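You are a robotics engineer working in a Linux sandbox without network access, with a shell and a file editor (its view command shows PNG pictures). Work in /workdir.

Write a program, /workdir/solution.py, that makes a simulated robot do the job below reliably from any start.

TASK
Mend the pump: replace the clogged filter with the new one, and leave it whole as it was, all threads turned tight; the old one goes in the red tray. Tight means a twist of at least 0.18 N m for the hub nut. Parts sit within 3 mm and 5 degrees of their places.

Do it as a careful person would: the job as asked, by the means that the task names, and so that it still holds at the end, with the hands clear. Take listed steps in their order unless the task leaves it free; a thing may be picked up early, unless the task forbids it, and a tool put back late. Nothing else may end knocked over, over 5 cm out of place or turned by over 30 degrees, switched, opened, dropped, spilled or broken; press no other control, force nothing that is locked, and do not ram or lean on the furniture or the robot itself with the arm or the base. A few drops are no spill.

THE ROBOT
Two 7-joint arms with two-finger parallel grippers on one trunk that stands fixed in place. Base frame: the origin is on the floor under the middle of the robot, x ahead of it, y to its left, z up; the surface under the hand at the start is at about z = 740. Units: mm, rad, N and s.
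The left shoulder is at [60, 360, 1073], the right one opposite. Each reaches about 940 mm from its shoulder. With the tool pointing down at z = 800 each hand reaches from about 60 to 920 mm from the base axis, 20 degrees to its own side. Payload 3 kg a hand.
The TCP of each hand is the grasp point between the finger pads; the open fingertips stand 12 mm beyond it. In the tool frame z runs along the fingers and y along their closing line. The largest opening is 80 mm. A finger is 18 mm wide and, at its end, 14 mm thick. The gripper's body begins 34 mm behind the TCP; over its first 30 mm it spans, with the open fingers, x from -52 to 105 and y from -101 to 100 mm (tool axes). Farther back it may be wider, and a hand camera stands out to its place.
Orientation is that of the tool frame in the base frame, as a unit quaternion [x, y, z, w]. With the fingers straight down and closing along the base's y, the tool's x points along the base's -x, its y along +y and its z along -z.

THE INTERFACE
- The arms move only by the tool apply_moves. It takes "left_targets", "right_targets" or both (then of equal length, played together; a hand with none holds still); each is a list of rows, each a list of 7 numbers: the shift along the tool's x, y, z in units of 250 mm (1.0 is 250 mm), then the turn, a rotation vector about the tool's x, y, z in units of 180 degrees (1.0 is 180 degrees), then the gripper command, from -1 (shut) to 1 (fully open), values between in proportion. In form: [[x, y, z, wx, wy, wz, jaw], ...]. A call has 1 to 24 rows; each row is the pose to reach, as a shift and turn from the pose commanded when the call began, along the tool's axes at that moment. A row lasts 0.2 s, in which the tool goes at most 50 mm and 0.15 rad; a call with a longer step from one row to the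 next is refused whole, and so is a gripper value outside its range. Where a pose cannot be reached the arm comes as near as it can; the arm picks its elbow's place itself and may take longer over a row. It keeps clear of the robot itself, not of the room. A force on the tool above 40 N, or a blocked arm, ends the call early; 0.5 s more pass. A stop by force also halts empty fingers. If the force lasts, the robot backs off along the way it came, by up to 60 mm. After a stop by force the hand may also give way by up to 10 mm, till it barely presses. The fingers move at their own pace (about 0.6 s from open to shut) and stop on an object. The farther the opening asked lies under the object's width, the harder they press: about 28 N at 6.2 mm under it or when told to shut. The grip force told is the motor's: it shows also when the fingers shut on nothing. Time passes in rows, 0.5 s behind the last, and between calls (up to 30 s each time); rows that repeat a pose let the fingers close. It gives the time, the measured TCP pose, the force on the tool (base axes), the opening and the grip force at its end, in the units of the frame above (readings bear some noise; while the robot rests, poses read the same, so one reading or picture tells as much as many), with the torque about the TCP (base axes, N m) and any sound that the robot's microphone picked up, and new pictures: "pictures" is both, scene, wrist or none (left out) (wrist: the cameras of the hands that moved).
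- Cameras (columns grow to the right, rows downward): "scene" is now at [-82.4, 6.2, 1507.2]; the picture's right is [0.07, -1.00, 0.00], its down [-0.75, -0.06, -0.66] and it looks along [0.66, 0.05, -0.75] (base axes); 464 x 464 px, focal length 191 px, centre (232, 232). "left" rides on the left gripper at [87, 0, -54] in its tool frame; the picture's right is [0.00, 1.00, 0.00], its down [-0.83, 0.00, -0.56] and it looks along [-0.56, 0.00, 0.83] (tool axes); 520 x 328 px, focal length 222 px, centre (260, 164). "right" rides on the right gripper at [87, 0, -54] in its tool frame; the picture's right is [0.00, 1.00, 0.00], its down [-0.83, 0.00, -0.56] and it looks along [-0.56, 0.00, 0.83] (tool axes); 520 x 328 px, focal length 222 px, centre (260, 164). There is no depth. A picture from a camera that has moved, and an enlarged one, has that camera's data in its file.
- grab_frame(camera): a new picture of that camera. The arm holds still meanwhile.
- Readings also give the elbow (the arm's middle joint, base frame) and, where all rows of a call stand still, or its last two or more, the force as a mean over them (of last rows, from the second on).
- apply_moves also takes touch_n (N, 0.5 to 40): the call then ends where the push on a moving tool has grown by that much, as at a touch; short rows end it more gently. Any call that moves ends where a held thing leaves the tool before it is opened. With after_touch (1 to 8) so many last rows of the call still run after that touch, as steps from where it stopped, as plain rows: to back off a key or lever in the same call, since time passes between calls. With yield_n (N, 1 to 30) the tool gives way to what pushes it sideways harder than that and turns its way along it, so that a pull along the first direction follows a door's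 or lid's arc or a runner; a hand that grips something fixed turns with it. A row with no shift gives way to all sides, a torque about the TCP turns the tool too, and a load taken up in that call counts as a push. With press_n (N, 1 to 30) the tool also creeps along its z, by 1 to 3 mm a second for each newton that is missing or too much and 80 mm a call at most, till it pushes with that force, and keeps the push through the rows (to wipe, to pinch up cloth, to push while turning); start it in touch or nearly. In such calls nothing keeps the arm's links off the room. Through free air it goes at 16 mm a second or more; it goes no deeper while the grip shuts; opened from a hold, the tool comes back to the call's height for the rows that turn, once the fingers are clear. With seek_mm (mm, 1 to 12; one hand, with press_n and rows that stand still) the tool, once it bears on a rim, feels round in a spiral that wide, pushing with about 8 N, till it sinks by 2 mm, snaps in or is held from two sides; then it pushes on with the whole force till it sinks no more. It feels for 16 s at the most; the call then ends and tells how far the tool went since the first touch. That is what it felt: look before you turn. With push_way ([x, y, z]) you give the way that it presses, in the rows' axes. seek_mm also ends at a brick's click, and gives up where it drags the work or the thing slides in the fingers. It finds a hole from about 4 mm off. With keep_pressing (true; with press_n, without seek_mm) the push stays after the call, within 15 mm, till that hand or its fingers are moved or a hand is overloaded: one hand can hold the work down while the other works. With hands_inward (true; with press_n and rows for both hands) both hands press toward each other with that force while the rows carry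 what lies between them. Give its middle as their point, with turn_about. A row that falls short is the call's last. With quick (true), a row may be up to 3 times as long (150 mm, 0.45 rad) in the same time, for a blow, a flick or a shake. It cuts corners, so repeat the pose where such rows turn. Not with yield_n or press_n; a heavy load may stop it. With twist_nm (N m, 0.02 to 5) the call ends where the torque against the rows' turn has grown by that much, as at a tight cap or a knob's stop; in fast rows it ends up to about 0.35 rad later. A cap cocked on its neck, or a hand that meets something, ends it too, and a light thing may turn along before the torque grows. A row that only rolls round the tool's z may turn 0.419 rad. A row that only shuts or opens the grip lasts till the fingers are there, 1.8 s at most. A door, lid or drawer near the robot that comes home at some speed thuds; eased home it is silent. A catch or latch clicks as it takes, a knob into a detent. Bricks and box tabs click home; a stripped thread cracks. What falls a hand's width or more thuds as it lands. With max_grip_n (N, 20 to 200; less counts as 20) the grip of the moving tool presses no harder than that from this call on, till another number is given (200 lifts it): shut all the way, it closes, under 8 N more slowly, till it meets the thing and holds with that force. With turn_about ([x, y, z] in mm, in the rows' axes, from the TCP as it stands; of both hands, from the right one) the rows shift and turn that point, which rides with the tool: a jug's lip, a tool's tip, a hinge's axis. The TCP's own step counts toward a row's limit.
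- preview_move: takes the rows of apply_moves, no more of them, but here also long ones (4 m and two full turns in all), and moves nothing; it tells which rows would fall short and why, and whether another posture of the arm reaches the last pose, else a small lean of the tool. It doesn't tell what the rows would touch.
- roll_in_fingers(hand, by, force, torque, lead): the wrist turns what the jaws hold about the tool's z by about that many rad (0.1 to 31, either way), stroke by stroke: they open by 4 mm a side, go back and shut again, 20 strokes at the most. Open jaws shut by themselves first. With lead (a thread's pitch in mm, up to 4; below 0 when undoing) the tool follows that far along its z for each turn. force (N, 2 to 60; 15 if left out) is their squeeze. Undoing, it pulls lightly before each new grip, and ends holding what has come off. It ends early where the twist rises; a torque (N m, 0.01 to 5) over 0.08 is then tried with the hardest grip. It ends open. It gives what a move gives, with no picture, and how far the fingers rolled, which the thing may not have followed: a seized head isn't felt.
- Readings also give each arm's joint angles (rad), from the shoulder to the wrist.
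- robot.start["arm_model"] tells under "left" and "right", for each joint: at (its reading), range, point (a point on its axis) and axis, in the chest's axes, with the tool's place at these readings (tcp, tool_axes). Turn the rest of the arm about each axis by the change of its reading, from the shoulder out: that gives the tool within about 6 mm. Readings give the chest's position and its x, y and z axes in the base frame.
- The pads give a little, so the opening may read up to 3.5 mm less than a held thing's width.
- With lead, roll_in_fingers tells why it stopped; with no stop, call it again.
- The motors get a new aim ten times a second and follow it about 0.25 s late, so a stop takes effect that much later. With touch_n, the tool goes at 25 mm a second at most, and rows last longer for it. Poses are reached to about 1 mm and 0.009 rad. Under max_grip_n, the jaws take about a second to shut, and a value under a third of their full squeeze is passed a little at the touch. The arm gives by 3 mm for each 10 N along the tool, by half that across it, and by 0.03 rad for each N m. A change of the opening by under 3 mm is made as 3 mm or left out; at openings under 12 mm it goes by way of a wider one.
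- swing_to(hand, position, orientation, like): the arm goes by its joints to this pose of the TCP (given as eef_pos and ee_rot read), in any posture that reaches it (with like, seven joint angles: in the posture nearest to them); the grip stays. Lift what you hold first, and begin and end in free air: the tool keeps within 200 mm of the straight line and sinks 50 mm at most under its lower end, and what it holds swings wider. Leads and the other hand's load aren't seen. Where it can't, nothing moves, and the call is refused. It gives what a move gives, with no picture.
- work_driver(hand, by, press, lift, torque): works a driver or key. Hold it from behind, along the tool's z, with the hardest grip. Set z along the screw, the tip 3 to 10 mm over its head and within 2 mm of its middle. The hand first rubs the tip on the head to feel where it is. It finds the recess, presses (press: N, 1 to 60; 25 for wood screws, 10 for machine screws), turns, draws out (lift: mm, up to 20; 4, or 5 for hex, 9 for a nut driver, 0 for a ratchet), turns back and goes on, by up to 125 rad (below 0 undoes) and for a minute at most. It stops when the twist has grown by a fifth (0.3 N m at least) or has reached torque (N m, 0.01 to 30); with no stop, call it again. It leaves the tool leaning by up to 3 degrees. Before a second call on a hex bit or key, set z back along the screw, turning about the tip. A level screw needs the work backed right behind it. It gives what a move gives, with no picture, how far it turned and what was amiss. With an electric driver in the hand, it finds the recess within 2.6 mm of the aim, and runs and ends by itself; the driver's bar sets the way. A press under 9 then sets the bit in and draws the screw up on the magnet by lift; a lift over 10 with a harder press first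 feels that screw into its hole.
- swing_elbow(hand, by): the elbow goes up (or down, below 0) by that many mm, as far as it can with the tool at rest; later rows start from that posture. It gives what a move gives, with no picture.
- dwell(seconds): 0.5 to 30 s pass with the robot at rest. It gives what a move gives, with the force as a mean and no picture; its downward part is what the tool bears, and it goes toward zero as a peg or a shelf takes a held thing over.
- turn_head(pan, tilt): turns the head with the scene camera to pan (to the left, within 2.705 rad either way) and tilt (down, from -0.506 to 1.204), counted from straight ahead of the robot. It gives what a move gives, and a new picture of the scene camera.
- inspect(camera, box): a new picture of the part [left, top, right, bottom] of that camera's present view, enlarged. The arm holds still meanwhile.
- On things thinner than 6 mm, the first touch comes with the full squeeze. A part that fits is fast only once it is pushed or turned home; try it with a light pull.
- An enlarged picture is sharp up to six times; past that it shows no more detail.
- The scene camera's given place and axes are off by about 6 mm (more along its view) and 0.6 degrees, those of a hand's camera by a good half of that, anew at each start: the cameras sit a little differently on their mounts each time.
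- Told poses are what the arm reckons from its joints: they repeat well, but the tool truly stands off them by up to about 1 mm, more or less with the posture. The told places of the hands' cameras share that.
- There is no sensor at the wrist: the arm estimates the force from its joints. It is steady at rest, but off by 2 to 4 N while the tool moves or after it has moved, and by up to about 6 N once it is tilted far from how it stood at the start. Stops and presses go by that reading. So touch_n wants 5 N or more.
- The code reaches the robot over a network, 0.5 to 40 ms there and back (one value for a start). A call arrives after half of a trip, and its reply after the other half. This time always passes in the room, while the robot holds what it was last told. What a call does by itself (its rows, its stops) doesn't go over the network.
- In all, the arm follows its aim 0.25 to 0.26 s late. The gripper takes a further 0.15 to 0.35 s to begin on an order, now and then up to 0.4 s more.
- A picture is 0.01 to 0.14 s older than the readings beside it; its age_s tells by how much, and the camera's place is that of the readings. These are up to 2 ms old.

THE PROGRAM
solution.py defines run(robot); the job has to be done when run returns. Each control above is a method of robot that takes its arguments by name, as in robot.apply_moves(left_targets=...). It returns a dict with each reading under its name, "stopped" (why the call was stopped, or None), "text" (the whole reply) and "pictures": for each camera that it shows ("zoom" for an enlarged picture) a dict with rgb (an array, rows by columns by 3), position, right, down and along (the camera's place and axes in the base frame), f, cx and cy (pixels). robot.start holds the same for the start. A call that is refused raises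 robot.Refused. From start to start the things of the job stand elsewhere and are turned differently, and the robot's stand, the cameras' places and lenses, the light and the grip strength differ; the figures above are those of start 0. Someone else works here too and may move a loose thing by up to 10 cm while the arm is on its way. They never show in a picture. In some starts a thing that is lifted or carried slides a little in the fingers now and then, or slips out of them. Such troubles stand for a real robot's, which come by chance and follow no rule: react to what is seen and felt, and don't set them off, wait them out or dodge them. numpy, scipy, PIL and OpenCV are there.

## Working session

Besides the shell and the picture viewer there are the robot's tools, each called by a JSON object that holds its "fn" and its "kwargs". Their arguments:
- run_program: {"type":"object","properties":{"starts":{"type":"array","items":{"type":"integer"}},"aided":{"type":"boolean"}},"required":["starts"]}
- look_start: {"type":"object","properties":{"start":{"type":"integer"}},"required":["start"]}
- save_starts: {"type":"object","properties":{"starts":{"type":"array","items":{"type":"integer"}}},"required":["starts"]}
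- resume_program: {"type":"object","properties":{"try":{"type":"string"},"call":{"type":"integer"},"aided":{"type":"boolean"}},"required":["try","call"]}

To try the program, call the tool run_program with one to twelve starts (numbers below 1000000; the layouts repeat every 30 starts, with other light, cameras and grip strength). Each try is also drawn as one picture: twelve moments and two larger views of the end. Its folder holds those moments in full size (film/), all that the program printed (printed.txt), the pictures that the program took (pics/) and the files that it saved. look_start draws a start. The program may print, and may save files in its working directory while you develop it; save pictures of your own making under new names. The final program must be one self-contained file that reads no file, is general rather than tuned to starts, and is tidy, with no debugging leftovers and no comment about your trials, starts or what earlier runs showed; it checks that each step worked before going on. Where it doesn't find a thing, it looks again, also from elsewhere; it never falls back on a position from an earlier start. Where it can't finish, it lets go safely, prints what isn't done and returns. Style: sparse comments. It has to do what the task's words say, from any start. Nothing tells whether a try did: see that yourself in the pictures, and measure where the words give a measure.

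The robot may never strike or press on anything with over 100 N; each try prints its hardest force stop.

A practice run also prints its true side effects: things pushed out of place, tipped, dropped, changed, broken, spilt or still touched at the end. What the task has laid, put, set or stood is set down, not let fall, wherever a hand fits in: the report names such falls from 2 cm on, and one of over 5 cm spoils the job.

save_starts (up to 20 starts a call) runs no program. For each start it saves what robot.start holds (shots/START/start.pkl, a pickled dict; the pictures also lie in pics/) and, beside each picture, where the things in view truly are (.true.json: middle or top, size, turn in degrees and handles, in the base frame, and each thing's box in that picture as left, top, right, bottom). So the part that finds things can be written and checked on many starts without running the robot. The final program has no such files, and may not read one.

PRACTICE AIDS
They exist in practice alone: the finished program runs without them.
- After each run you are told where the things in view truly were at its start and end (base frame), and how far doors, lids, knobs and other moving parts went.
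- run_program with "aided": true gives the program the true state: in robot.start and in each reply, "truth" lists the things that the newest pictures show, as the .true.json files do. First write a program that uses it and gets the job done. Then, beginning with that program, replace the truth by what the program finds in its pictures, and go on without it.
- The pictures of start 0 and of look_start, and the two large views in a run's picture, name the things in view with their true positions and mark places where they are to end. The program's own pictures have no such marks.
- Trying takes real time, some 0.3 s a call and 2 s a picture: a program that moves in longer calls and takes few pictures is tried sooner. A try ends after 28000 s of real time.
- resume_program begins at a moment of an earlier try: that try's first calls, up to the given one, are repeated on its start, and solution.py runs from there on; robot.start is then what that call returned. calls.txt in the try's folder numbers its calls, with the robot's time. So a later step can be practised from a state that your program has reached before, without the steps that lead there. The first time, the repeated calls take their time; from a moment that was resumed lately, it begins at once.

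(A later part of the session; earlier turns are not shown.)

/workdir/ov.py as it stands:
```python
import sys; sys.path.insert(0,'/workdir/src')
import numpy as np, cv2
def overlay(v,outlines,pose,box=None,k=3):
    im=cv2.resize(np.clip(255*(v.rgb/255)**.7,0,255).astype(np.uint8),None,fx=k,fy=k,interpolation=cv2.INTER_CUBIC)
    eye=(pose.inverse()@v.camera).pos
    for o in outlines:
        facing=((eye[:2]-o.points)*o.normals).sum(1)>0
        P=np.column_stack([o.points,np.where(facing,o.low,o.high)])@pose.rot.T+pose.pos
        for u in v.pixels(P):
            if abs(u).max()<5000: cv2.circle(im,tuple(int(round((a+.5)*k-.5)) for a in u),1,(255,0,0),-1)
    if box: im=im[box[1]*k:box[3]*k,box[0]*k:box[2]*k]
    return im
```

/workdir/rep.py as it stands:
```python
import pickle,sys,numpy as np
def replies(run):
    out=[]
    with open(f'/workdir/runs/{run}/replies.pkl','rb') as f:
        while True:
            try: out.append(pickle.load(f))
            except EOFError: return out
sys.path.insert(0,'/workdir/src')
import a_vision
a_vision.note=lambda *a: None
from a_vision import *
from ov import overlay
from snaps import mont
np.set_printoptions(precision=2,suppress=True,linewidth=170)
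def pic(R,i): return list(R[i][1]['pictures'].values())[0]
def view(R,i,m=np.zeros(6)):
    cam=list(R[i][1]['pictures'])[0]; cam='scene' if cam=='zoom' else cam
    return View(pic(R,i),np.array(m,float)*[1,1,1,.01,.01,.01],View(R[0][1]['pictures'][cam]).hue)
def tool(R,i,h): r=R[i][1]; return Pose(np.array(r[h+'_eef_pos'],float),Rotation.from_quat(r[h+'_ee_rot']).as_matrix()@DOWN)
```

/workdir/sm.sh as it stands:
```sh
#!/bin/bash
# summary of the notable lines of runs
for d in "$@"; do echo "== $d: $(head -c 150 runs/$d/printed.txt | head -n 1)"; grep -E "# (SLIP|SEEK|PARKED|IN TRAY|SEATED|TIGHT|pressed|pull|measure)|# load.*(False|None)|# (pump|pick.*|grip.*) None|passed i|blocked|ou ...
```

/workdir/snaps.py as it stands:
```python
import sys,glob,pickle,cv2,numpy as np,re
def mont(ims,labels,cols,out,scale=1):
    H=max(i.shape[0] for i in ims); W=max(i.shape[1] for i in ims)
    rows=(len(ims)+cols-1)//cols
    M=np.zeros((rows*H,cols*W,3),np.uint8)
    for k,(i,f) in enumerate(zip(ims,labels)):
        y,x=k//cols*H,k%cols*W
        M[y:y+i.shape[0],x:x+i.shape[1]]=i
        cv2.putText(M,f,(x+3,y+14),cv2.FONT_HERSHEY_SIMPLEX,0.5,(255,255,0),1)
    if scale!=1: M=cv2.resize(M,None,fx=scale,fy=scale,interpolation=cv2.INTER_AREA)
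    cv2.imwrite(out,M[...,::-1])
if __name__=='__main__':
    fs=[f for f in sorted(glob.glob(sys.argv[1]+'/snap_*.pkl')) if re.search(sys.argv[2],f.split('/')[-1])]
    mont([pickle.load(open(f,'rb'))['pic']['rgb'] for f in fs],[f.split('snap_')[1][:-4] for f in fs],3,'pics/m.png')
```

{"fn": "run_program", "kwargs": {"starts": [24,26,29,0,2,3,23,28], "aided": true}}

```text
start 24: the program ran to its end; ended at 319 s after 210 calls; force stops 1, the hardest at 40 N; side effects: none; picture: runs/026_start24/film.png
truly, at the start (base frame, mm): dishwasher pump middle [565.0, 48.0, 801.0], turned -125.0 degrees; new filter middle [522.0, 375.0, 763.0], turned 109.0 degrees; blue spray arm middle [576.0, 64.0, 838.0], turned -125.0 degrees; hub nut middle [576.0, 64.0, 857.0], turned -125.0 degrees; clogged filter middle [576.0, 64.0, 809.0], turned -125.0 degrees; dwp scrap top [524.0, -239.0, 744.0], turned -120.0 degrees; spare part board middle [574.0, 313.0, 744.0], turned -98.0 degrees; red tray middle [524.0, -239.0, 752.0], turned -120.0 degrees; pump leaflet middle [838.0, 150.0, 873.0], turned -96.0 degrees
truly, at the end (base frame, mm): dishwasher pump middle [565.0, 48.0, 801.0], turned -125.0 degrees; new filter middle [576.0, 63.0, 810.0], turned 55.0 degrees; blue spray arm middle [310.0, -100.0, 761.0], turned -141.0 degrees; hub nut middle [317.0, -5.0, 749.0], turned 119.0 degrees; clogged filter middle [525.0, -238.0, 759.0], turned -150.0 degrees; dwp scrap top [524.0, -239.0, 744.0], turned -120.0 degrees; spare part board middle [574.0, 313.0, 744.0], turned -98.0 degrees; red tray middle [524.0, -239.0, 752.0], turned -120.0 degrees
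Stopped: the spray arm is not to be found. Not done: put the spray arm back; screw the hub nut on tight; take the hands clear.
calls 210 wall 388

start 26: the program ran to its end; ended at 424 s after 261 calls; force stops 1, the hardest at 40 N; side effects: none; picture: runs/026_start26/film.png
truly, at the start (base frame, mm): dishwasher pump middle [574.0, 35.0, 801.0], turned -71.0 degrees; new filter middle [592.0, 380.0, 763.0], turned -2.0 degrees; blue spray arm middle [567.0, 53.0, 838.0], turned -71.0 degrees; hub nut middle [567.0, 53.0, 857.0], turned -71.0 degrees; clogged filter middle [567.0, 53.0, 809.0], turned -71.0 degrees; dwp scrap top [665.0, -271.0, 744.0], turned -119.0 degrees; spare part board middle [542.0, 331.0, 744.0], turned -92.0 degrees; red tray middle [665.0, -271.0, 752.0], turned -119.0 degrees; pump leaflet middle [921.0, 104.0, 873.0], turned -82.0 degrees
truly, at the end (base frame, mm): dishwasher pump middle [573.0, 35.0, 801.0], turned -72.0 degrees; new filter middle [567.0, 53.0, 810.0], turned -12.0 degrees; blue spray arm middle [567.0, 54.0, 838.0], turned -71.0 degrees; hub nut middle [567.0, 53.0, 857.0], turned 7.0 degrees; clogged filter middle [667.0, -271.0, 759.0], turned -102.0 degrees; dwp scrap top [665.0, -271.0, 744.0], turned -119.0 degrees; spare part board middle [542.0, 331.0, 744.0], turned -92.0 degrees; red tray middle [665.0, -271.0, 752.0], turned -119.0 degrees
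The pump is mended.
calls 261 wall 607

start 29: the program ran to its end; ended at 421 s after 268 calls; force stops 0; side effects: none; picture: runs/026_start29/film.png
truly, at the start (base frame, mm): dishwasher pump middle [530.0, -118.0, 801.0], turned -64.0 degrees; new filter middle [595.0, 198.0, 763.0], turned -128.0 degrees; blue spray arm middle [521.0, -101.0, 838.0], turned -64.0 degrees; hub nut middle [521.0, -101.0, 857.0], turned -64.0 degrees; clogged filter middle [521.0, -101.0, 809.0], turned -64.0 degrees; dwp scrap top [641.0, -423.0, 744.0], turned -71.0 degrees; spare part board middle [590.0, 132.0, 744.0], turned -91.0 degrees; red tray middle [641.0, -423.0, 752.0], turned -71.0 degrees
truly, at the end (base frame, mm): dishwasher pump middle [529.0, -118.0, 801.0], turned -64.0 degrees; new filter middle [521.0, -102.0, 810.0], turned 176.0 degrees; blue spray arm middle [521.0, -100.0, 838.0], turned -64.0 degrees; hub nut middle [521.0, -101.0, 857.0], turned 135.0 degrees; clogged filter middle [643.0, -422.0, 759.0], turned -101.0 degrees; dwp scrap top [641.0, -423.0, 744.0], turned -71.0 degrees; kitchen scale middle [620.0, 655.0, 889.0], turned 90.0 degrees; red tray middle [641.0, -423.0, 752.0], turned -71.0 degrees; spare part board middle [590.0, 132.0, 744.0], turned -91.0 degrees
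The pump is mended.
calls 268 wall 593

start 0: the program ran to its end; ended at 419 s after 281 calls; force stops 0; side effects: none; picture: runs/026_start0/film.png
truly, at the start (base frame, mm): dishwasher pump middle [585.0, 19.0, 801.0], turned -125.0 degrees; new filter middle [736.0, 318.0, 763.0], turned 151.0 degrees; blue spray arm middle [596.0, 35.0, 838.0], turned -125.0 degrees; hub nut middle [596.0, 35.0, 857.0], turned -125.0 degrees; clogged filter middle [596.0, 35.0, 809.0], turned -125.0 degrees; dwp scrap top [642.0, -278.0, 744.0], turned -85.0 degrees; red tray middle [642.0, -278.0, 752.0], turned -85.0 degrees; spare part board middle [662.0, 315.0, 744.0], turned -99.0 degrees
truly, at the end (base frame, mm): dishwasher pump middle [584.0, 19.0, 801.0], turned -125.0 degrees; new filter middle [595.0, 34.0, 810.0], turned 115.0 degrees; blue spray arm middle [595.0, 35.0, 838.0], turned -126.0 degrees; hub nut middle [595.0, 35.0, 857.0], turned 86.0 degrees; clogged filter middle [644.0, -279.0, 759.0], turned -153.0 degrees; dwp scrap top [642.0, -278.0, 744.0], turned -85.0 degrees; spare part board middle [662.0, 315.0, 744.0], turned -99.0 degrees; red tray middle [642.0, -278.0, 752.0], turned -85.0 degrees; iron heat dial middle [491.0, -835.0, 939.0], turned to 0.0 degrees (shut 0.0, open 270.0)
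truly, parts that move: iron heat dial turns from 0 (shut) to 270 (open) degrees: 0 at the start, 0 to 0 on the way, 0 at the end
The pump is mended.
calls 281 wall 581

start 2: the program ran to its end; ended at 435 s after 278 calls; force stops 1, the hardest at 40 N; side effects: none; picture: runs/026_start2/film.png
truly, at the start (base frame, mm): dishwasher pump middle [490.0, 8.0, 801.0], turned -46.0 degrees; new filter middle [625.0, 332.0, 763.0], turned 61.0 degrees; blue spray arm middle [476.0, 22.0, 838.0], turned -46.0 degrees; hub nut middle [476.0, 22.0, 857.0], turned -46.0 degrees; clogged filter middle [476.0, 22.0, 809.0], turned -46.0 degrees; dwp scrap top [609.0, -337.0, 744.0], turned -110.0 degrees; red tray middle [609.0, -337.0, 752.0], turned -110.0 degrees; spare part board middle [557.0, 307.0, 744.0], turned -77.0 degrees
truly, at the end (base frame, mm): dishwasher pump middle [490.0, 8.0, 801.0], turned -46.0 degrees; new filter middle [477.0, 22.0, 810.0], turned 14.0 degrees; blue spray arm middle [477.0, 21.0, 838.0], turned -46.0 degrees; hub nut middle [476.0, 22.0, 857.0], turned 143.0 degrees; clogged filter middle [610.0, -336.0, 759.0], turned -93.0 degrees; dwp scrap top [609.0, -337.0, 744.0], turned -110.0 degrees; spare part board middle [557.0, 307.0, 744.0], turned -77.0 degrees; red tray middle [609.0, -337.0, 752.0], turned -110.0 degrees; kitchen scale middle [570.0, 805.0, 889.0], turned 90.0 degrees
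The pump is mended.
calls 278 wall 627

start 3: the program ran to its end; ended at 406 s after 257 calls; force stops 0; side effects: none; picture: runs/026_start3/film.png
truly, at the start (base frame, mm): dishwasher pump middle [590.0, 2.0, 801.0], turned -63.0 degrees; new filter middle [660.0, 274.0, 763.0], turned 97.0 degrees; blue spray arm middle [582.0, 19.0, 838.0], turned -63.0 degrees; hub nut middle [582.0, 19.0, 857.0], turned -63.0 degrees; clogged filter middle [582.0, 19.0, 809.0], turned -63.0 degrees; dwp scrap top [590.0, -305.0, 744.0], turned -85.0 degrees; spare part board middle [616.0, 297.0, 744.0], turned -88.0 degrees; red tray middle [590.0, -305.0, 752.0], turned -85.0 degrees
truly, at the end (base frame, mm): dishwasher pump middle [589.0, 2.0, 801.0], turned -62.0 degrees; new filter middle [581.0, 18.0, 810.0], turned 58.0 degrees; blue spray arm middle [581.0, 19.0, 838.0], turned -62.0 degrees; hub nut middle [580.0, 18.0, 857.0], turned 146.0 degrees; clogged filter middle [592.0, -303.0, 759.0], turned -88.0 degrees; dwp scrap top [590.0, -305.0, 744.0], turned -85.0 degrees; red tray middle [590.0, -305.0, 752.0], turned -85.0 degrees; spare part board middle [616.0, 297.0, 744.0], turned -88.0 degrees
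The pump is mended.
calls 257 wall 573

start 23: the program ran to its end; ended at 412 s after 260 calls; force stops 0; side effects: none; picture: runs/026_start23/film.png
truly, at the start (base frame, mm): dishwasher pump middle [697.0, -42.0, 801.0], turned -122.0 degrees; new filter middle [632.0, 254.0, 763.0], turned 20.0 degrees; blue spray arm middle [707.0, -26.0, 838.0], turned -122.0 degrees; hub nut middle [707.0, -26.0, 857.0], turned -122.0 degrees; clogged filter middle [707.0, -26.0, 809.0], turned -122.0 degrees; dwp scrap top [697.0, -376.0, 744.0], turned -80.0 degrees; spare part board middle [603.0, 251.0, 744.0], turned -98.0 degrees; red tray middle [697.0, -376.0, 752.0], turned -80.0 degrees
truly, at the end (base frame, mm): dishwasher pump middle [695.0, -42.0, 801.0], turned -122.0 degrees; new filter middle [705.0, -27.0, 809.0], turned -2.0 degrees; blue spray arm middle [706.0, -26.0, 838.0], turned -123.0 degrees; hub nut middle [705.0, -26.0, 857.0], turned 68.0 degrees; clogged filter middle [698.0, -375.0, 759.0], turned -147.0 degrees; dwp scrap top [697.0, -376.0, 744.0], turned -80.0 degrees; spare part board middle [603.0, 251.0, 744.0], turned -98.0 degrees; red tray middle [697.0, -376.0, 752.0], turned -80.0 degrees; kitchen scale middle [670.0, 755.0, 889.0], turned 90.0 degrees
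The pump is mended.
calls 260 wall 571

start 28: the program ran to its end; ended at 430 s after 267 calls; force stops 0; side effects: none; picture: runs/026_start28/film.png
truly, at the start (base frame, mm): dishwasher pump middle [631.0, 28.0, 801.0], turned -104.0 degrees; new filter middle [575.0, 349.0, 763.0], turned -72.0 degrees; blue spray arm middle [636.0, 47.0, 838.0], turned -104.0 degrees; hub nut middle [636.0, 47.0, 857.0], turned -104.0 degrees; clogged filter middle [636.0, 47.0, 809.0], turned -104.0 degrees; dwp scrap top [661.0, -265.0, 744.0], turned -109.0 degrees; spare part board middle [566.0, 266.0, 744.0], turned -91.0 degrees; red tray middle [661.0, -265.0, 752.0], turned -109.0 degrees
truly, at the end (base frame, mm): dishwasher pump middle [630.0, 28.0, 801.0], turned -104.0 degrees; new filter middle [635.0, 47.0, 810.0], turned -104.0 degrees; blue spray arm middle [635.0, 47.0, 838.0], turned -105.0 degrees; hub nut middle [635.0, 47.0, 857.0], turned 100.0 degrees; clogged filter middle [664.0, -264.0, 759.0], turned -131.0 degrees; dwp scrap top [661.0, -265.0, 744.0], turned -109.0 degrees; spare part board middle [566.0, 266.0, 744.0], turned -91.0 degrees; red tray middle [661.0, -265.0, 752.0], turned -109.0 degrees
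The pump is mended.
calls 267 wall 588
```

```bash
cd /workdir && ./sm.sh 026_start24 026_start26 026_start2 && grep -n "fit_arm\|mount" runs/026_start24/log.txt | head -3; tail -n 75 runs/026_start24/log.txt | cut -c1-210
```

```text
== 026_start24: Stopped: the spray arm is not to be found. Not done: put the spray arm back; screw the hub nut on tight; take the hands clear.
 # measure 5 [576.94 63.93 802.13] [-0.86 -0.57 -6.28 -0.53 0.1 0.28] [0.79 0.78]
 # pull 6 0.0 [1.1, 0.9, -7.8]
 # pull 7 2.6000000000000227 [-0.3, 1.2, -0.3]
 # IN TRAY [0.46 1.63 4.75] 0.16180249840809596
 # measure 5 [576.44 63.32 801.13] [-1.09 2.62 -0.74 -0.19 -0.39 -0.2 ] [0.99 0.99]
 # pressed [ 0.21 -0.14 -0.23] [-3.7, 3.2, 14.3]
158 246.4 mount>push_filter_on>go l 7 [576.5, 63.3, 837.1] q3,7 0.421 -0.442 F [0.5, 0.8, 1.5] Tz 0.01 g 31.5 stopped in row 3 (le
 # SEATED new filter (([ 0.14, -0.11, 0.32]), ([0.13, 0.29]))
 # pick spray arm [ 341.31 -159.95 744.93] None
 # SLIP spray arm [ 309. -102. 891.4]
== 026_start26: The pump is mended.
 # measure 5 [567.17 53.49 801.09] [ 4.11 0.6 -2.03 -0.17 0.51 -0.04] [0.77 0.71]
 # pull 6 0.0 [2.9, 0.4, -6.5]
 # pull 7 0.0 [0.6, -0.8, -5.4]
 # pull 8 2.5 [0.7, -1.9, 0.9]
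 # load (([ -0.83, -0.05, -35.37]), ([ 0.86, -0.26, -127.62]), False)
 # IN TRAY [ 2.01 -0.51 4.07] 0.15059151726264183
 # measure 5 [567.25 54.85 801.06] [-1.69 -3.73 -1.48 0.15 -0.02 -0.09] [0.99 0.98]
 # pressed [0.5 0.08 0.24] [-4.4, 3.4, 16.4]
165 259.1 mount>push_filter_on>go l 7 [567.6, 54.7, 837.7] q3,7 0.258 0.274 F [1.0, -0.2, 1.2] Tz -0.02 g 31.2 stopped in row 3 (l
 # SEATED new filter (([ 0.1 , -0.08, 0.41]), ([0.11, 0.57]))
 # SEATED spray arm (([0.04, 0.01, 1.05]), ([0.4 , 0.69]))
 # TIGHT [0.17 0.38 0.36 0.47] 0.68
 # SEATED hub nut (([ 0.03, -0.06, -0.28]), ([ 0.1, -0. ]))
== 026_start2: The pump is mended.
 # measure 5 [476.21 21.65 801.04] [-0.26 -1.93 -1.62 0.37 -0.03 -0.3 ] [0.75 0.73]
 # pull 6 0.0 [0.3, 3.2, -10.7]
 # pull 7 2.1000000000000227 [-2.9, 2.8, -0.7]
 # load (([ 1.02, -0.58, -36.96]), ([ -0.12, -0.87, -105.87]), False)
 # IN TRAY [-0.48 0.37 3.81] 0.11757232175489872
 # measure 5 [475.74 22.41 801.09] [ 1.04 1.63 -4.69 -0.51 0.4 -0.04] [0.99 0.99]
 # pressed [ 0.03 -0.09 0.01] [-4.4, 3.9, 13.9]
 # SEATED new filter (([ 0.17, -0.02, 0.21]), ([ 0.17, -0.16]))
 # SEATED spray arm (([-0.01, 0.01, 0.18]), ([ 0.11, -0.25]))
 # TIGHT [0.02 0.06 0.49 0.42] 0.38
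 # SEATED hub nut (([-0.01, -0.03, -0.42]), ([0.04, 0. ]))
198:140 grab_frame left mount>pick>look
206:145 223.8 mount>lift>go l 4  [523.4, 375.8, 796.5] q3,7 0.143 -0.183 F [-0.4, 1.2, 0.2] Tz -0.22 g 40.5 
224:153 238.4 mount>push_filter_on>feel l 12 {'touch_n': 28} [576.7, 63.0, 835.0] q3,7 0.422 -0.443 F [-3.2, 2.4, 9.2] Tz 0.02 g 40.5 
153 238.4 mount>push_filter_on>feel l 12 {'touch_n': 28} [576.7, 63.0, 835.0] q3,7 0.422 -0.443 F [-3.2, 2.4, 9.2] Tz 0.02 g 40.5 
  TRUE F[576,63,822] y55 t0 f806
154 240.2 mount>push_filter_on>open l 1  [576.6, 63.0, 835.0] q3,7 0.422 -0.443 F [-0.2, 0.8, 1.7] Tz 0.0 g 52.5 
155 241.1 mount>push_filter_on>go l 2  [576.5, 63.8, 856.8] q3,7 0.442 -0.456 F [-0.6, 1.3, -0.3] Tz -0.13 g 52.5 
156 242.2 mount>push_filter_on>open l 1  [576.6, 63.8, 856.8] q3,7 0.442 -0.456 F [-0.4, 1.4, -0.4] Tz -0.13 g 31.5 
157 245.4 mount>push_filter_on>feel l 13 {'touch_n': 32} [576.7, 63.4, 836.9] q3,7 0.421 -0.443 F [-3.7, 3.2, 14.3] Tz 0.09 g 31.7 
  TRUE F[576,63,809] y55 t0 f794
  # pressed [ 0.21 -0.14 -0.23] [-3.7, 3.2, 14.3]
158 246.4 mount>push_filter_on>go l 7  [576.5, 63.3, 837.1] q3,7 0.421 -0.442 F [0.5, 0.8, 1.5] Tz 0.01 g 31.5 stopped in row 3 (left hand): the force on the tool passed i
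  TRUE F[576,63,810] y55 t0 f794
159 248.1 mount>push_filter_on>go l 6  [576.5, 63.6, 867.1] q3,7 0.45 -0.468 F [-0.2, -0.1, -0.6] Tz -0.24 g 31.5 
160 249.5 look_at_pump>travel>go l 2  [576.9, 63.7, 888.8] q3,7 0.469 -0.489 F [-0.9, 0.0, 1.1] Tz -0.18 g 79.8 
161 251.3 look_at_pump>travel>go l 6  [576.7, 63.4, 896.3] q3,7 0.358 0.129 F [-0.3, 1.7, 0.1] Tz -0.23 g 79.8 
162 grab_frame left seated>look_at_pump>look
  # pump [576.38  63.73 801.13]
  # spindle new filter [576.53  63.62 794.45] [0.98]
  # SEATED new filter (array([ 0.14, -0.11,  0.32]), array([0.13, 0.29]))
163 254.1 rest>travel>go l 10  [478.0, 399.0, 1040.5] q3,7 0.077 -0.113 F [0.1, -0.3, 1.1] Tz -0.1 g 79.8 
164 256.4 pick>travel>go r 9  [341.0, -160.3, 888.5] q3,7 0.476 -0.592 F [0.4, 0.8, -0.7] Tz 0.0 g 64.0 
165 258.1 pick>travel>go r 6  [341.6, -159.7, 814.8] q3,7 0.466 -0.319 F [0.3, -0.1, 0.0] Tz 0.11 g 64.0 
  TRUE A[308,-103,750] y-125 t0 f740
166 grab_frame right mount>pick>look
  # pick spray arm [ 341.31 -159.95  744.93] None
167 259.3 look_from>travel>go r 3  [342.1, -159.0, 888.7] q3,7 0.529 -0.625 F [-0.6, 0.7, 0.1] Tz 0.11 g 80.0 
168 260.9 look_from>travel>go r 5  [341.1, -160.5, 900.0] q3,7 0.625 -0.244 F [-0.1, 0.9, -0.7] Tz 0.07 g 80.0 
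169 grab_frame right vantages>look_from>look
170 262.3 pick>travel>go r 4  [308.6, -100.9, 889.3] q3,7 0.691 -0.368 F [0.2, 1.0, -0.3] Tz -0.12 g 64.0 
171 263.4 pick>unwind>go r 3  [308.8, -101.7, 950.0] q3,7 0.628 -0.291 F [0.7, 1.6, -0.8] Tz -0.06 g 64.0 
172 265.2 mount>pick>unwind r swing_to {'hand': 'right', 'position': [308.8, -101.7, 950.0], 'orientation': [-0.392, 0.92, 0.003, 0.003], 'like': [0.8041299497405346, -0.1826343548746257, 0.0, 2.843, 0.0, 0.506
  # unwind [0.187, -0.237, 0.691, 2.843, 0.314, 0.506, -0.368] [0.785, -0.382, 0.021, 2.826, 0.012, 0.691, -0.01]
173 267.9 pick>travel>go r 11  [309.4, -100.1, 809.2] q3,7 0.019 -0.14 F [0.6, 0.0, -0.2] Tz 0.05 g 64.0 
174 grab_frame right mount>pick>look
  # pick spray arm [ 309.65 -101.59  740.03] (array([ 309.64, -102.67,  740.73]), array([ 0.05, 54.64]))
175 269.4 grip>travel>go r 4  [309.8, -103.6, 777.6] q3,7 0.012 -0.145 F [0.8, 1.0, -0.5] Tz -0.07 g 64.0 
176 272.3 pick>grip>feel r 12 {'touch_n': 7.0} [309.8, -102.3, 755.1] q3,7 0.005 -0.14 F [-1.0, 0.7, -1.0] Tz -0.08 g 64.0 
177 274.1 pick>grip>shut r 1  [309.9, -102.3, 755.1] q3,7 0.007 -0.141 F [-0.8, 0.7, -1.2] Tz -0.08 g 41.5 
  TRUE A[309,-104,750] y-125 t0 f740
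178 grab_frame right pick>grip>look
  # grip spray arm [ -0.41   0.   -14.36] (array([ -0.41,   0.  , -14.36]), array([-0.15,  0.07, -0.13]))
179 275.5 mount>lift>go r 4  [310.0, -102.5, 774.6] q3,7 0.014 -0.141 F [0.0, 1.4, -2.5] Tz -0.1 g 41.5 
  TRUE A[309,-104,769] y-125 t0 f760
180 276.8 carry>travel>go r 4  [309.0, -102.0, 891.4] q3,7 -0.014 -0.136 F [0.1, 0.6, -0.3] Tz 0.05 g 31.5 stopped in row 4 (right hand): the held thing left the tool; heard=thud
  TRUE A[309,-100,761] y-141 t90 f730
  # SLIP spray arm [ 309.  -102.   891.4]
181 278.5 fit_arm>mount>open r 1  [309.3, -101.7, 891.4] q3,7 -0.016 -0.138 F [0.0, 0.9, -0.4] Tz 0.05 g 80.0 
  TRUE A[310,-100,761] y-141 t90 f730
182 279.7 look_from>travel>go r 3  [309.6, -101.9, 900.1] q3,7 0.003 -0.003 F [-0.2, 0.3, -1.2] Tz 0.07 g 80.0 
183 grab_frame right vantages>look_from>look
184 281.8 look_from>travel>go r 4  [270.1, -141.3, 999.1] q3,7 0.012 -0.007 F [-0.5, 0.4, -1.1] Tz -0.02 g 80.0 
185 grab_frame right vantages>look_from>look
186 inspect scene aims>hints>overview
187 285.9 look_from>travel>go r 10  [637.6, -57.6, 958.8] q3,7 -0.155 -0.047 F [0.3, 0.7, -1.4] Tz 0.1 g 80.0 
188 grab_frame right vantages>look_from>look
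189 288.8 look_from>travel>go r 10  [283.3, -141.5, 960.3] q3,7 -0.014 -0.003 F [-0.3, 1.3, -1.6] Tz -0.09 g 80.0 
190 grab_frame right vantages>look_from>look
191 291.0 look_from>travel>go r 3  [320.4, -107.2, 959.5] q3,7 -0.007 0.003 F [-0.2, 0.2, -0.4] Tz 0.08 g 80.0 
192 grab_frame right vantages>look_from>look
193 293.8 look_from>travel>go r 6  [493.8, -43.2, 1019.8] q3,7 -0.058 -0.005 F [-0.7, -1.0, -0.1] Tz -0.06 g 80.0 
194 grab_frame right vantages>look_from>look
195 296.6 look_from>travel>go r 7  [480.2, -308.5, 1020.2] q3,7 -0.309 0.099 F [0.2, 1.4, -1.0] Tz 0.03 g 80.0 
196 grab_frame right vantages>look_from>look
197 299.0 look_from>travel>go r 6  [339.9, -186.8, 1019.6] q3,7 -0.091 0.056 F [0.0, -0.5, -0.9] Tz 0.04 g 80.0 
198 grab_frame right vantages>look_from>look
199 302.6 look_from>travel>go r 8  [634.6, -171.7, 1019.2] q3,7 -0.211 -0.038 F [-0.1, 0.2, -1.2] Tz -0.07 g 80.0 
200 grab_frame right vantages>look_from>look
201 306.0 look_from>travel>go r 10  [329.4, -391.9, 1017.9] q3,7 -0.333 0.239 F [0.1, 1.6, -2.3] Tz -0.08 g 80.0 
202 grab_frame right vantages>look_from>look
203 308.8 look_from>travel>go r 8  [631.3, -396.0, 1019.4] q3,7 -0.445 -0.049 F [0.0, 0.1, -0.8] Tz -0.02 g 80.0 
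204 grab_frame right vantages>look_from>look
205 312.7 look_from>travel>go r 13  [358.1, 44.4, 1021.0] q3,7 0.038 0.002 F [0.3, 1.2, -0.8] Tz 0.02 g 80.0 
206 grab_frame right vantages>look_from>look
207 314.4 give_up>open l 1  [478.2, 398.8, 1040.5] q3,7 0.077 -0.113 F [-0.9, -1.4, 0.5] Tz -0.19 g 79.8 
208 315.3 rest>travel>go l 2  [479.7, 400.3, 1039.6] q3,7 0.077 -0.113 F [-0.8, 0.3, 1.6] Tz -0.2 g 79.8 
209 316.1 give_up>open r 1  [358.4, 43.9, 1021.0] q3,7 0.038 0.002 F [-0.2, 1.2, -0.4] Tz 0.02 g 80.0 
210 319.0 rest>travel>go r 12  [480.6, -400.5, 1038.3] q3,7 -0.447 0.049 F [0.2, 0.6, -0.8] Tz 0.0 g 80.0 
```

View /workdir/runs/026_start24/film.png

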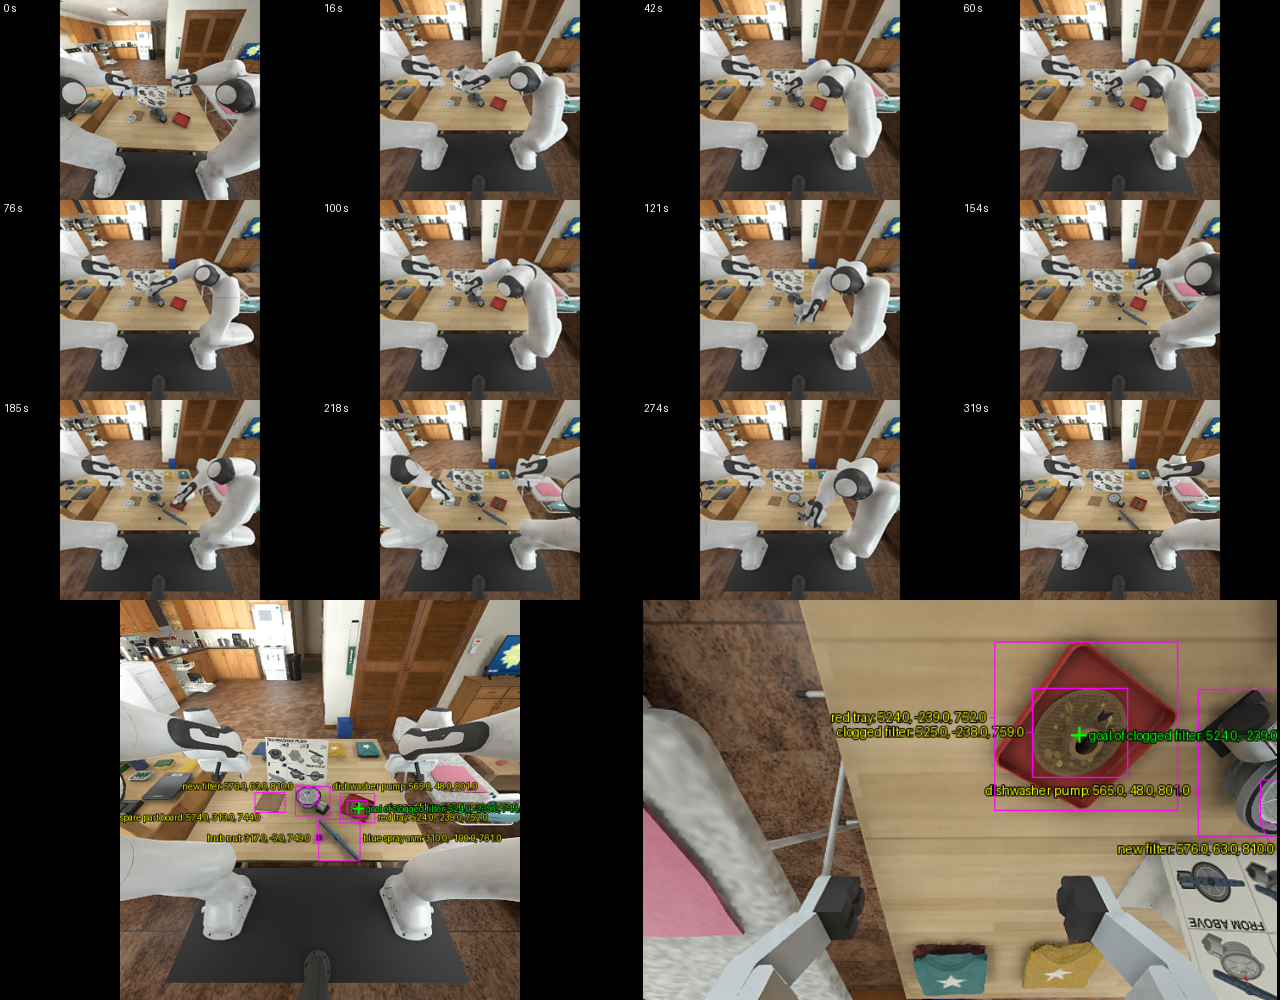

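```bash
cd /workdir && cat > t1.py <<'E'
from rep import *
from PIL import Image
R=replies('026_start24')
ims=[cv2.resize(pic(R,i)['rgb'],None,fx=1.5,fy=1.5,interpolation=cv2.INTER_CUBIC) for i in (174,178,183,185)]
Image.fromarray(np.vstack([np.hstack(ims[:2]),np.hstack(ims[2:])])).save('t.png')
print([t for t in R[183][1]['truth'] if 'arm' in t['name']])
print([t for t in R[174][1]['truth'] if 'arm' in t['name']])
print(R[180][1]['text'][:900])
E
python3 t1.py; grep -n "passed i" runs/026_start2/log.txt | cut -c1-250; grep -c . runs/026_start2/log.txt; grep -n "stopped" runs/026_start2/log.txt | cut -c1-220
```

```text
[{'name': 'blue spray arm', 'centre': [310.0, -100.0, 761.0], 'size': [300.0, 42.0, 19.0], 'yaw': -141.0, 'tilt': 90, 'foot_top_z': [730.0, 792.0]}]
[{'name': 'blue spray arm', 'centre': [308.0, -103.0, 750.0], 'size': [300.0, 42.0, 19.0], 'yaw': -125.0, 'tilt': 0, 'foot_top_z': [740.0, 759.0]}]
time_s: 276.8
left_eef_pos: [478.2, 398.6, 1040.5]
left_ee_rot: [-0.001, 1.0, 0.002, 0.002]
left_contact_force: [-0.4, 1.1, 1.7]
left_wrist_torque: [-0.11, -0.05, -0.14]
left_finger_gap: 79.8
left_grip_force: 0.1
left_joint angles: [-0.171, -0.354, 0.077, 2.529, 0.03, 0.962, -0.113]
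left_elbow: [29.0, 348.0, 1397.9]
right_eef_pos: [309.0, -102.0, 891.4]
right_ee_rot: [-0.46, 0.888, -0.003, 0.002]
right_contact_force: [0.1, 0.6, -0.3]
right_wrist_torque: [-0.05, -0.14, 0.05]
right_finger_gap: 31.5
right_grip_force: 0.0
right_joint angles: [0.817, -0.201, -0.014, 2.855, -0.019, 0.485, -0.136]
right_elbow: [73.1, -347.9, 1399.1]
right joints allow a turn about the tool's z of: [2.967, -4.189]
chest position: [-0.1, -0.3, 1073.1]
chest axes: [[1.0, -0.0001, 0.0001], [0.0001, 1.0, 0.0002], [-0.0001, -0.0002, 1.0]]
head pan, tilt: [0.0, 0.848]
heard: thud
stops so far: 1, the hardest at 40 N
s
453
101:68 121.7 set_down>lower>feel r 20 {'touch_n': 7.0} [268.6, -77.9, 754.2] q3,7 0.372 0.559 F [1.4, 2.4, -2.1] Tz 0.03 g 30.3 stopped in row 20 (right hand): the force on the tool change
103:69 122.8 set_down>lower>feel r 3 {'touch_n': 7.0} [268.5, -77.9, 754.2] q3,7 0.37 0.559 F [1.1, 1.3, -0.8] Tz -0.13 g 30.3 stopped in row 3 (right hand): the force on the tool changed
128:85 150.7 set_down>lower>feel r 20 {'touch_n': 7.0} [392.4, -246.3, 753.3] q3,7 -0.016 -0.518 F [-0.9, 1.7, -0.9] Tz 0.03 g 42.2 stopped in row 20 (right hand): the force on the tool change
130:86 151.8 set_down>lower>feel r 3 {'touch_n': 7.0} [392.3, -246.2, 753.3] q3,7 -0.014 -0.518 F [-0.8, 1.3, -0.9] Tz 0.08 g 42.2 stopped in row 3 (right hand): the force on the tool changed
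173:115 193.3 set_down>lower>feel r 20 {'touch_n': 7.0} [609.0, -337.4, 780.8] q3,7 -0.318 -0.583 F [-1.1, 1.8, 0.7] Tz 0.06 g 38.1 stopped in row 20 (right hand): the force on the tool passed
307:199 311.4 thread_on>lower>feel r 8 {'touch_n': 7.0} [475.6, 22.8, 875.7] q3,7 -0.133 -0.344 F [-0.4, 3.2, 1.2] Tz 0.02 g 30.3 stopped in row 6 (right hand): the force on the tool changed
309:200 312.5 thread_on>lower>feel r 5 {'touch_n': 7.0} [476.1, 22.3, 875.3] q3,7 -0.127 -0.353 F [-0.7, 3.7, 1.1] Tz 0.14 g 30.3 stopped in row 3 (right hand): the force on the tool changed
369:243 402.9 fit_nut>screw_on>roll r 19 {'twist_nm': 0.25} [477.4, 21.0, 860.6] q3,7 -0.38 1.089 F [0.8, 0.6, -0.9] Tz -0.1 g 30.3 stopped in row 19 (right hand): the torque grew by the amoun
```

View /workdir/t.png

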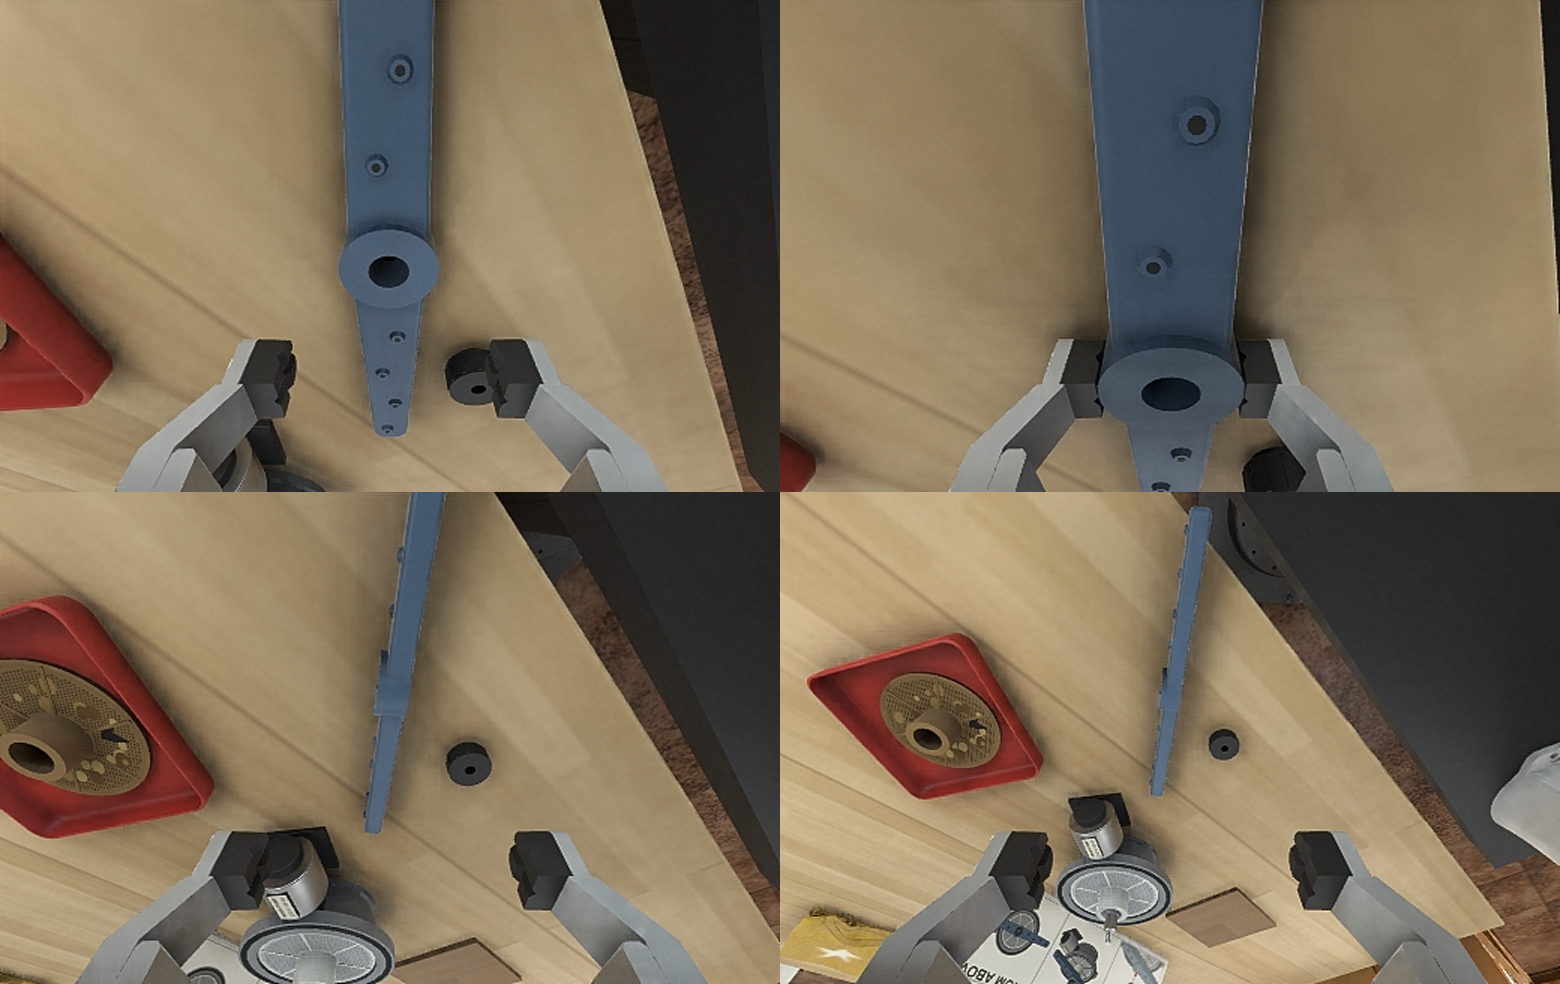

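```bash
cd /workdir && for f in $(grep -l "# SLIP" runs/*/log.txt); do case $f in *02[1-5]_*) continue;; esac; echo "== $f"; grep -B5 -A3 "# SLIP" $f | grep -v grab_frame | sed 's/q3,7 [^F]*F [^g]*//' | cut -c1-170; done 2>&1 | head -120
```

```text
== runs/014_start0/log.txt
  TRUE N[595,35,870] y-88 t0 f861
65 106.3 remove_nut>lift>go r 4  [595.3, 35.6, 888.8] q7 -2.88 F [-0.6, 2.2, -0.5] Tz -0.09 g 32.3 
  TRUE N[595,35,883] y-88 t0 f874
66 110.7 carry>travel>go r 21  [492.4, -275.7, 889.3] q7 -0.888 F [-1.2, 1.2, 0.3] Tz -0.16 g 0.0 stopped in row 21 (right hand): the held thing left the tool heard=thud
  TRUE N[504,-246,753] y144 t0 f744
  # SLIP hub nut [ 492.4 -275.7  889.3]
67 112.8 vantages>travel>go r 8  [492.3, -275.7, 900.1] q7 -0.003 F [-2.1, 0.0, -1.7] Tz -0.01 g 79.8 
  TRUE N[504,-246,749] y144 t0 f740
== runs/018_start13/log.txt
101 159.6 pick_off_pump>grip>shut r 1  [569.3, 76.2, 829.9] g 41.1 
  TRUE O[569,76,810] y-126 t0 f794
  # grip clogged filter [  0.43   0.   -35.75] (array([  0.43,   0.  , -35.75]), array([ -0.22,   0.08, -17.18]))
102 161.0 remove_filter>lift>go r 15  [569.6, 76.5, 859.5] g 31.0 stopped in row 6 (right hand): the held thing left the tool;
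  TRUE O[569,76,821] y-127 t0 f805
  # SLIP clogged filter [569.6  76.5 859.5]
103 162.5 vantages>travel>go r 2  [569.5, 76.4, 889.3] g 80.1 
  TRUE P[560,64,801] y-127 t0 f740 O[572,79,820] y-127 t1 f803
104 163.8 vantages>travel>go r 4  [569.3, 76.4, 899.2] g 80.1 
== runs/020_start20/log.txt
  TRUE N[524,-76,884] y-94 t1 f874
65 113.0 carry>travel>go r 20  [333.5, 75.6, 891.4] g 32.6 
  TRUE N[333,75,887] y122 t0 f877
66 114.3 carry>travel>go r 9  [333.5, 76.0, 840.6] g 0.0 stopped in row 4 (right hand): the held thing left the tool; heard=thud
  TRUE N[331,75,750] y139 t0 f740
  # SLIP hub nut [333.5  76.  840.6]
67 115.8 remove_nut>open r 1  [333.7, 76.0, 840.6] g 80.0 
  TRUE N[330,75,749] y139 t0 f740
68 116.9 vantages>travel>go r 3  [333.5, 76.3, 888.4] g 80.0 
== runs/020_start21/log.txt
69 inspect scene remove_nut>free_place>overview
70 121.0 remove_nut>lift>go r 4  [634.4, -61.8, 888.2] g 30.2 
  TRUE N[635,-62,883] y-169 t0 f874
71 125.3 carry>travel>go r 21  [406.2, -23.6, 891.1] g 0.0 stopped in row 20 (right hand): the held thing left the tool heard=thud
  TRUE N[541,93,764] y7 t85 f743
  # SLIP hub nut [406.2 -23.6 891.1]
72 126.7 remove_nut>open r 1  [406.2, -23.7, 891.0] g 80.0 
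  TRUE N[510,130,755] y19 t90 f734
73 128.2 vantages>travel>go r 5  [406.2, -23.7, 900.4] g 80.0 
== runs/020_start29/log.txt
  # load (array([ -0.77,  -0.06, -38.97]), array([   0.99,   -0.52, -110.49]), False)
124 190.8 carry>travel>go r 2  [641.2, -402.0, 813.8] g 38.1 
  TRUE O[640,-402,790] y-99 t0 f774
125 193.6 set_down>lower>feel r 17 {'touch_n': 7.0} [641.2, -402.0, 788.5] g 28.4 stopped in row 13 (right hand): the held thing left the tool
  TRUE O[640,-402,759] y-99 t0 f744
  # SLIP clogged filter [ 641.2 -402.   788.5]
126 195.3 remove_filter>open r 1  [641.4, -402.0, 788.6] g 79.6 
127 196.6 vantages>travel>go r 4  [641.3, -401.9, 889.3] g 79.6 
128 197.9 vantages>travel>go r 4  [581.5, -398.1, 899.7] g 79.6 
--
  # load (array([ -0.52,   0.05, -42.01]), array([  0.02,   0.3 , -13.1 ]), False)
180 251.1 carry>travel>go r 2  [637.1, -401.9, 815.8] g 38.1 
  TRUE O[637,-402,789] y-99 t0 f773
181 252.6 set_down>lower>feel r 16 {'touch_n': 7.0} [636.9, -402.4, 802.6] g 27.5 stopped in row 7 (right hand): the held thing left the tool;
  TRUE O[638,-410,759] y-99 t0 f744
  # SLIP clogged filter [ 636.9 -402.4  802.6]
182 254.2 remove_filter>open r 1  [637.0, -402.1, 803.0] g 80.1 
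183 255.3 vantages>travel>go r 3  [636.5, -402.0, 889.0] g 80.1 
184 256.6 vantages>travel>go r 4  [582.0, -397.7, 899.6] g 80.1 
== runs/026_start24/log.txt
  # grip spray arm [ -0.41   0.   -14.36] (array([ -0.41,   0.  , -14.36]), array([-0.15,  0.07, -0.13]))
179 275.5 mount>lift>go r 4  [310.0, -102.5, 774.6] g 41.5 
  TRUE A[309,-104,769] y-125 t0 f760
180 276.8 carry>travel>go r 4  [309.0, -102.0, 891.4] g 31.5 stopped in row 4 (right hand): the held thing left the tool; heard=thud
  TRUE A[309,-100,761] y-141 t90 f730
  # SLIP spray arm [ 309.  -102.   891.4]
181 278.5 fit_arm>mount>open r 1  [309.3, -101.7, 891.4] g 80.0 
  TRUE A[310,-100,761] y-141 t90 f730
182 279.7 look_from>travel>go r 3  [309.6, -101.9, 900.1] g 80.0 
== runs/026_start28/log.txt
  # pump [634.54  46.03 801.42]
174 273.3 carry>travel>go r 2  [635.9, 47.5, 895.7] g 41.0 
  TRUE A[635,47,878] y-105 t0 f867
175 275.1 thread_on>lower>feel r 15 {'touch_n': 7.0} [634.7, 47.5, 880.7] g 31.6 stopped in row 8 (right hand): the held thing left the tool;
  TRUE A[635,47,838] y-91 t0 f828
  # SLIP spray arm [634.7  47.5 880.7]
176 277.0 fit_arm>mount>open r 1  [635.1, 47.6, 880.5] g 80.0 
177 278.0 look_from>travel>go r 2  [635.1, 47.7, 888.9] g 80.0 
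178 279.9 look_from>travel>go r 7  [635.3, 47.6, 900.7] g 80.0 
== runs/026_start29/log.txt
  # grip new filter [  0.11   0.   -27.95] (array([  0.11,   0.  , -27.95]), array([-0.19, -0.1 , 25.46]))
146 221.9 mount>lift>go l 4  [595.8, 198.1, 795.8] g 41.4 
  TRUE F[596,198,783] y-128 t0 f768
147 222.9 carry>travel>go l 4  [595.5, 197.6, 906.3] g 21.3 stopped in row 4 (left hand): the held thing left the tool; 
  TRUE F[594,194,763] y-129 t0 f748
  # SLIP new filter [595.5 197.6 906.3]
148 224.4 fit_filter>mount>open l 1  [595.6, 197.7, 906.2] g 80.1 
149 225.7 look_from>travel>go l 4  [581.4, 202.1, 900.4] g 80.1 
```

```bash
cd /workdir && cat mkexp.py; cat e1.py | head -60; sed -n 170,176p runs/026_start2/log.txt | cut -c1-260; python3 - <<'E'
from rep import *
R=replies('026_start2')
print(R[115][1]['stopped'])
R=replies('026_start24')
print(R[158][1]['stopped']); print(R[158][1]['text'][-700:])
E
```

```text
# python3 mkexp.py exp.py : solution.py = src + an experiment's exp(job, robot)
import sys
src=''.join(open(f'/workdir/src/{n}.py').read() for n in('a_vision','b_motion','c_job'))
src=src.replace('def run(robot):','def job_run(robot):')+'\n\n'+open(sys.argv[1]).read()+'''

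import sys,time,pickle; sys.path.insert(0,'/workdir')
from dev import Proxy,note
def run(robot):
    p=Proxy(robot)
    first=pickle.load(open('/workdir/runs/'+ORIGIN+'/replies.pkl','rb'))[1]
    p.start={**first,**p.start,'pictures':first['pictures']}
    try: exp(Job(p),p)
    finally: print('calls',p.n,'wall',round(time.time()-p.t0))
'''
open('/workdir/solution.py','w').write(src)
ORIGIN='020_start21'
def exp(job,robot):
    h=job.right; h.pump=upright((634.59,-62.14,800.99),np.radians(-76.7)); h.mount=np.array([1.38,1.85,4.29,.0031,-.0034,.0014])
    pose=job.find(h,NUT,h.pose.pos,[TABLE+3],True)
    note('FOUND',pose.pos,pose.axis)
    at=job.tip_nut(h,pose@Pose(NUT.height*UP,DOWN))
    job.pick(h,NUT,job.find_astray(h,NUT,at),True)
    place=job.free_place(h,[])
    job.deliver(h,lambda:job.park(h,place))
  # load (array([  1.02,  -0.58, -36.96]), array([  -0.12,   -0.87, -105.87]), False)
114 188.9 carry>travel>go r 2  [608.4, -336.8, 818.9] q3,7 -0.372 -0.545 F [0.2, 3.1, 0.1] Tz -0.04 g 38.1 
  TRUE O[610,-336,798] y-93 t0 f782
115 193.3 set_down>lower>feel r 20 {'touch_n': 7.0} [609.0, -337.4, 780.8] q3,7 -0.318 -0.583 F [-1.1, 1.8, 0.7] Tz 0.06 g 38.1 stopped in row 20 (right hand): the force on the tool passed
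  TRUE O[610,-337,760] y-93 t0 f744
116 194.4 set_down>lower>feel r 3 {'touch_n': 7.0} [608.3, -336.6, 780.8] q3,7 -0.314 -0.583 F [0.1, 1.7, 3.9] Tz 0.05 g 38.1 
  TRUE O[610,-336,760] y-93 t0 f744
stopped in row 20 (right hand): the force on the tool passed its limit at 40 N (the readings are from after the stop); the commanded pose is now the measured one
stopped in row 3 (left hand): the force on the tool passed its limit at 40 N (the readings are from after the stop); the commanded pose is now the measured one
ht_eef_pos: [479.3, -399.7, 1040.3]
right_ee_rot: [0.002, 1.0, 0.001, -0.003]
right_contact_force: [-0.5, 0.6, -0.4]
right_wrist_torque: [0.06, -0.07, -0.1]
right_finger_gap: 80.0
right_grip_force: 0.1
right_joint angles: [-0.335, -0.353, 0.232, 2.519, 0.098, 0.974, -0.168]
right_elbow: [34.0, -331.1, 1397.2]
left joints allow a turn about the tool's z of: [3.665, -3.316]
chest position: [0.1, -0.1, 1073.1]
chest axes: [[1.0, 0.0, 0.0], [0.0, 1.0, 0.0], [0.0, 0.0, 1.0]]
head pan, tilt: [0.0, 0.848]
stops so far: 1, the hardest at 40 N
stopped in row 3 (left hand): the force on the tool passed its limit at 40 N (the readings are from after the stop); the commanded pose is now the measured one
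```

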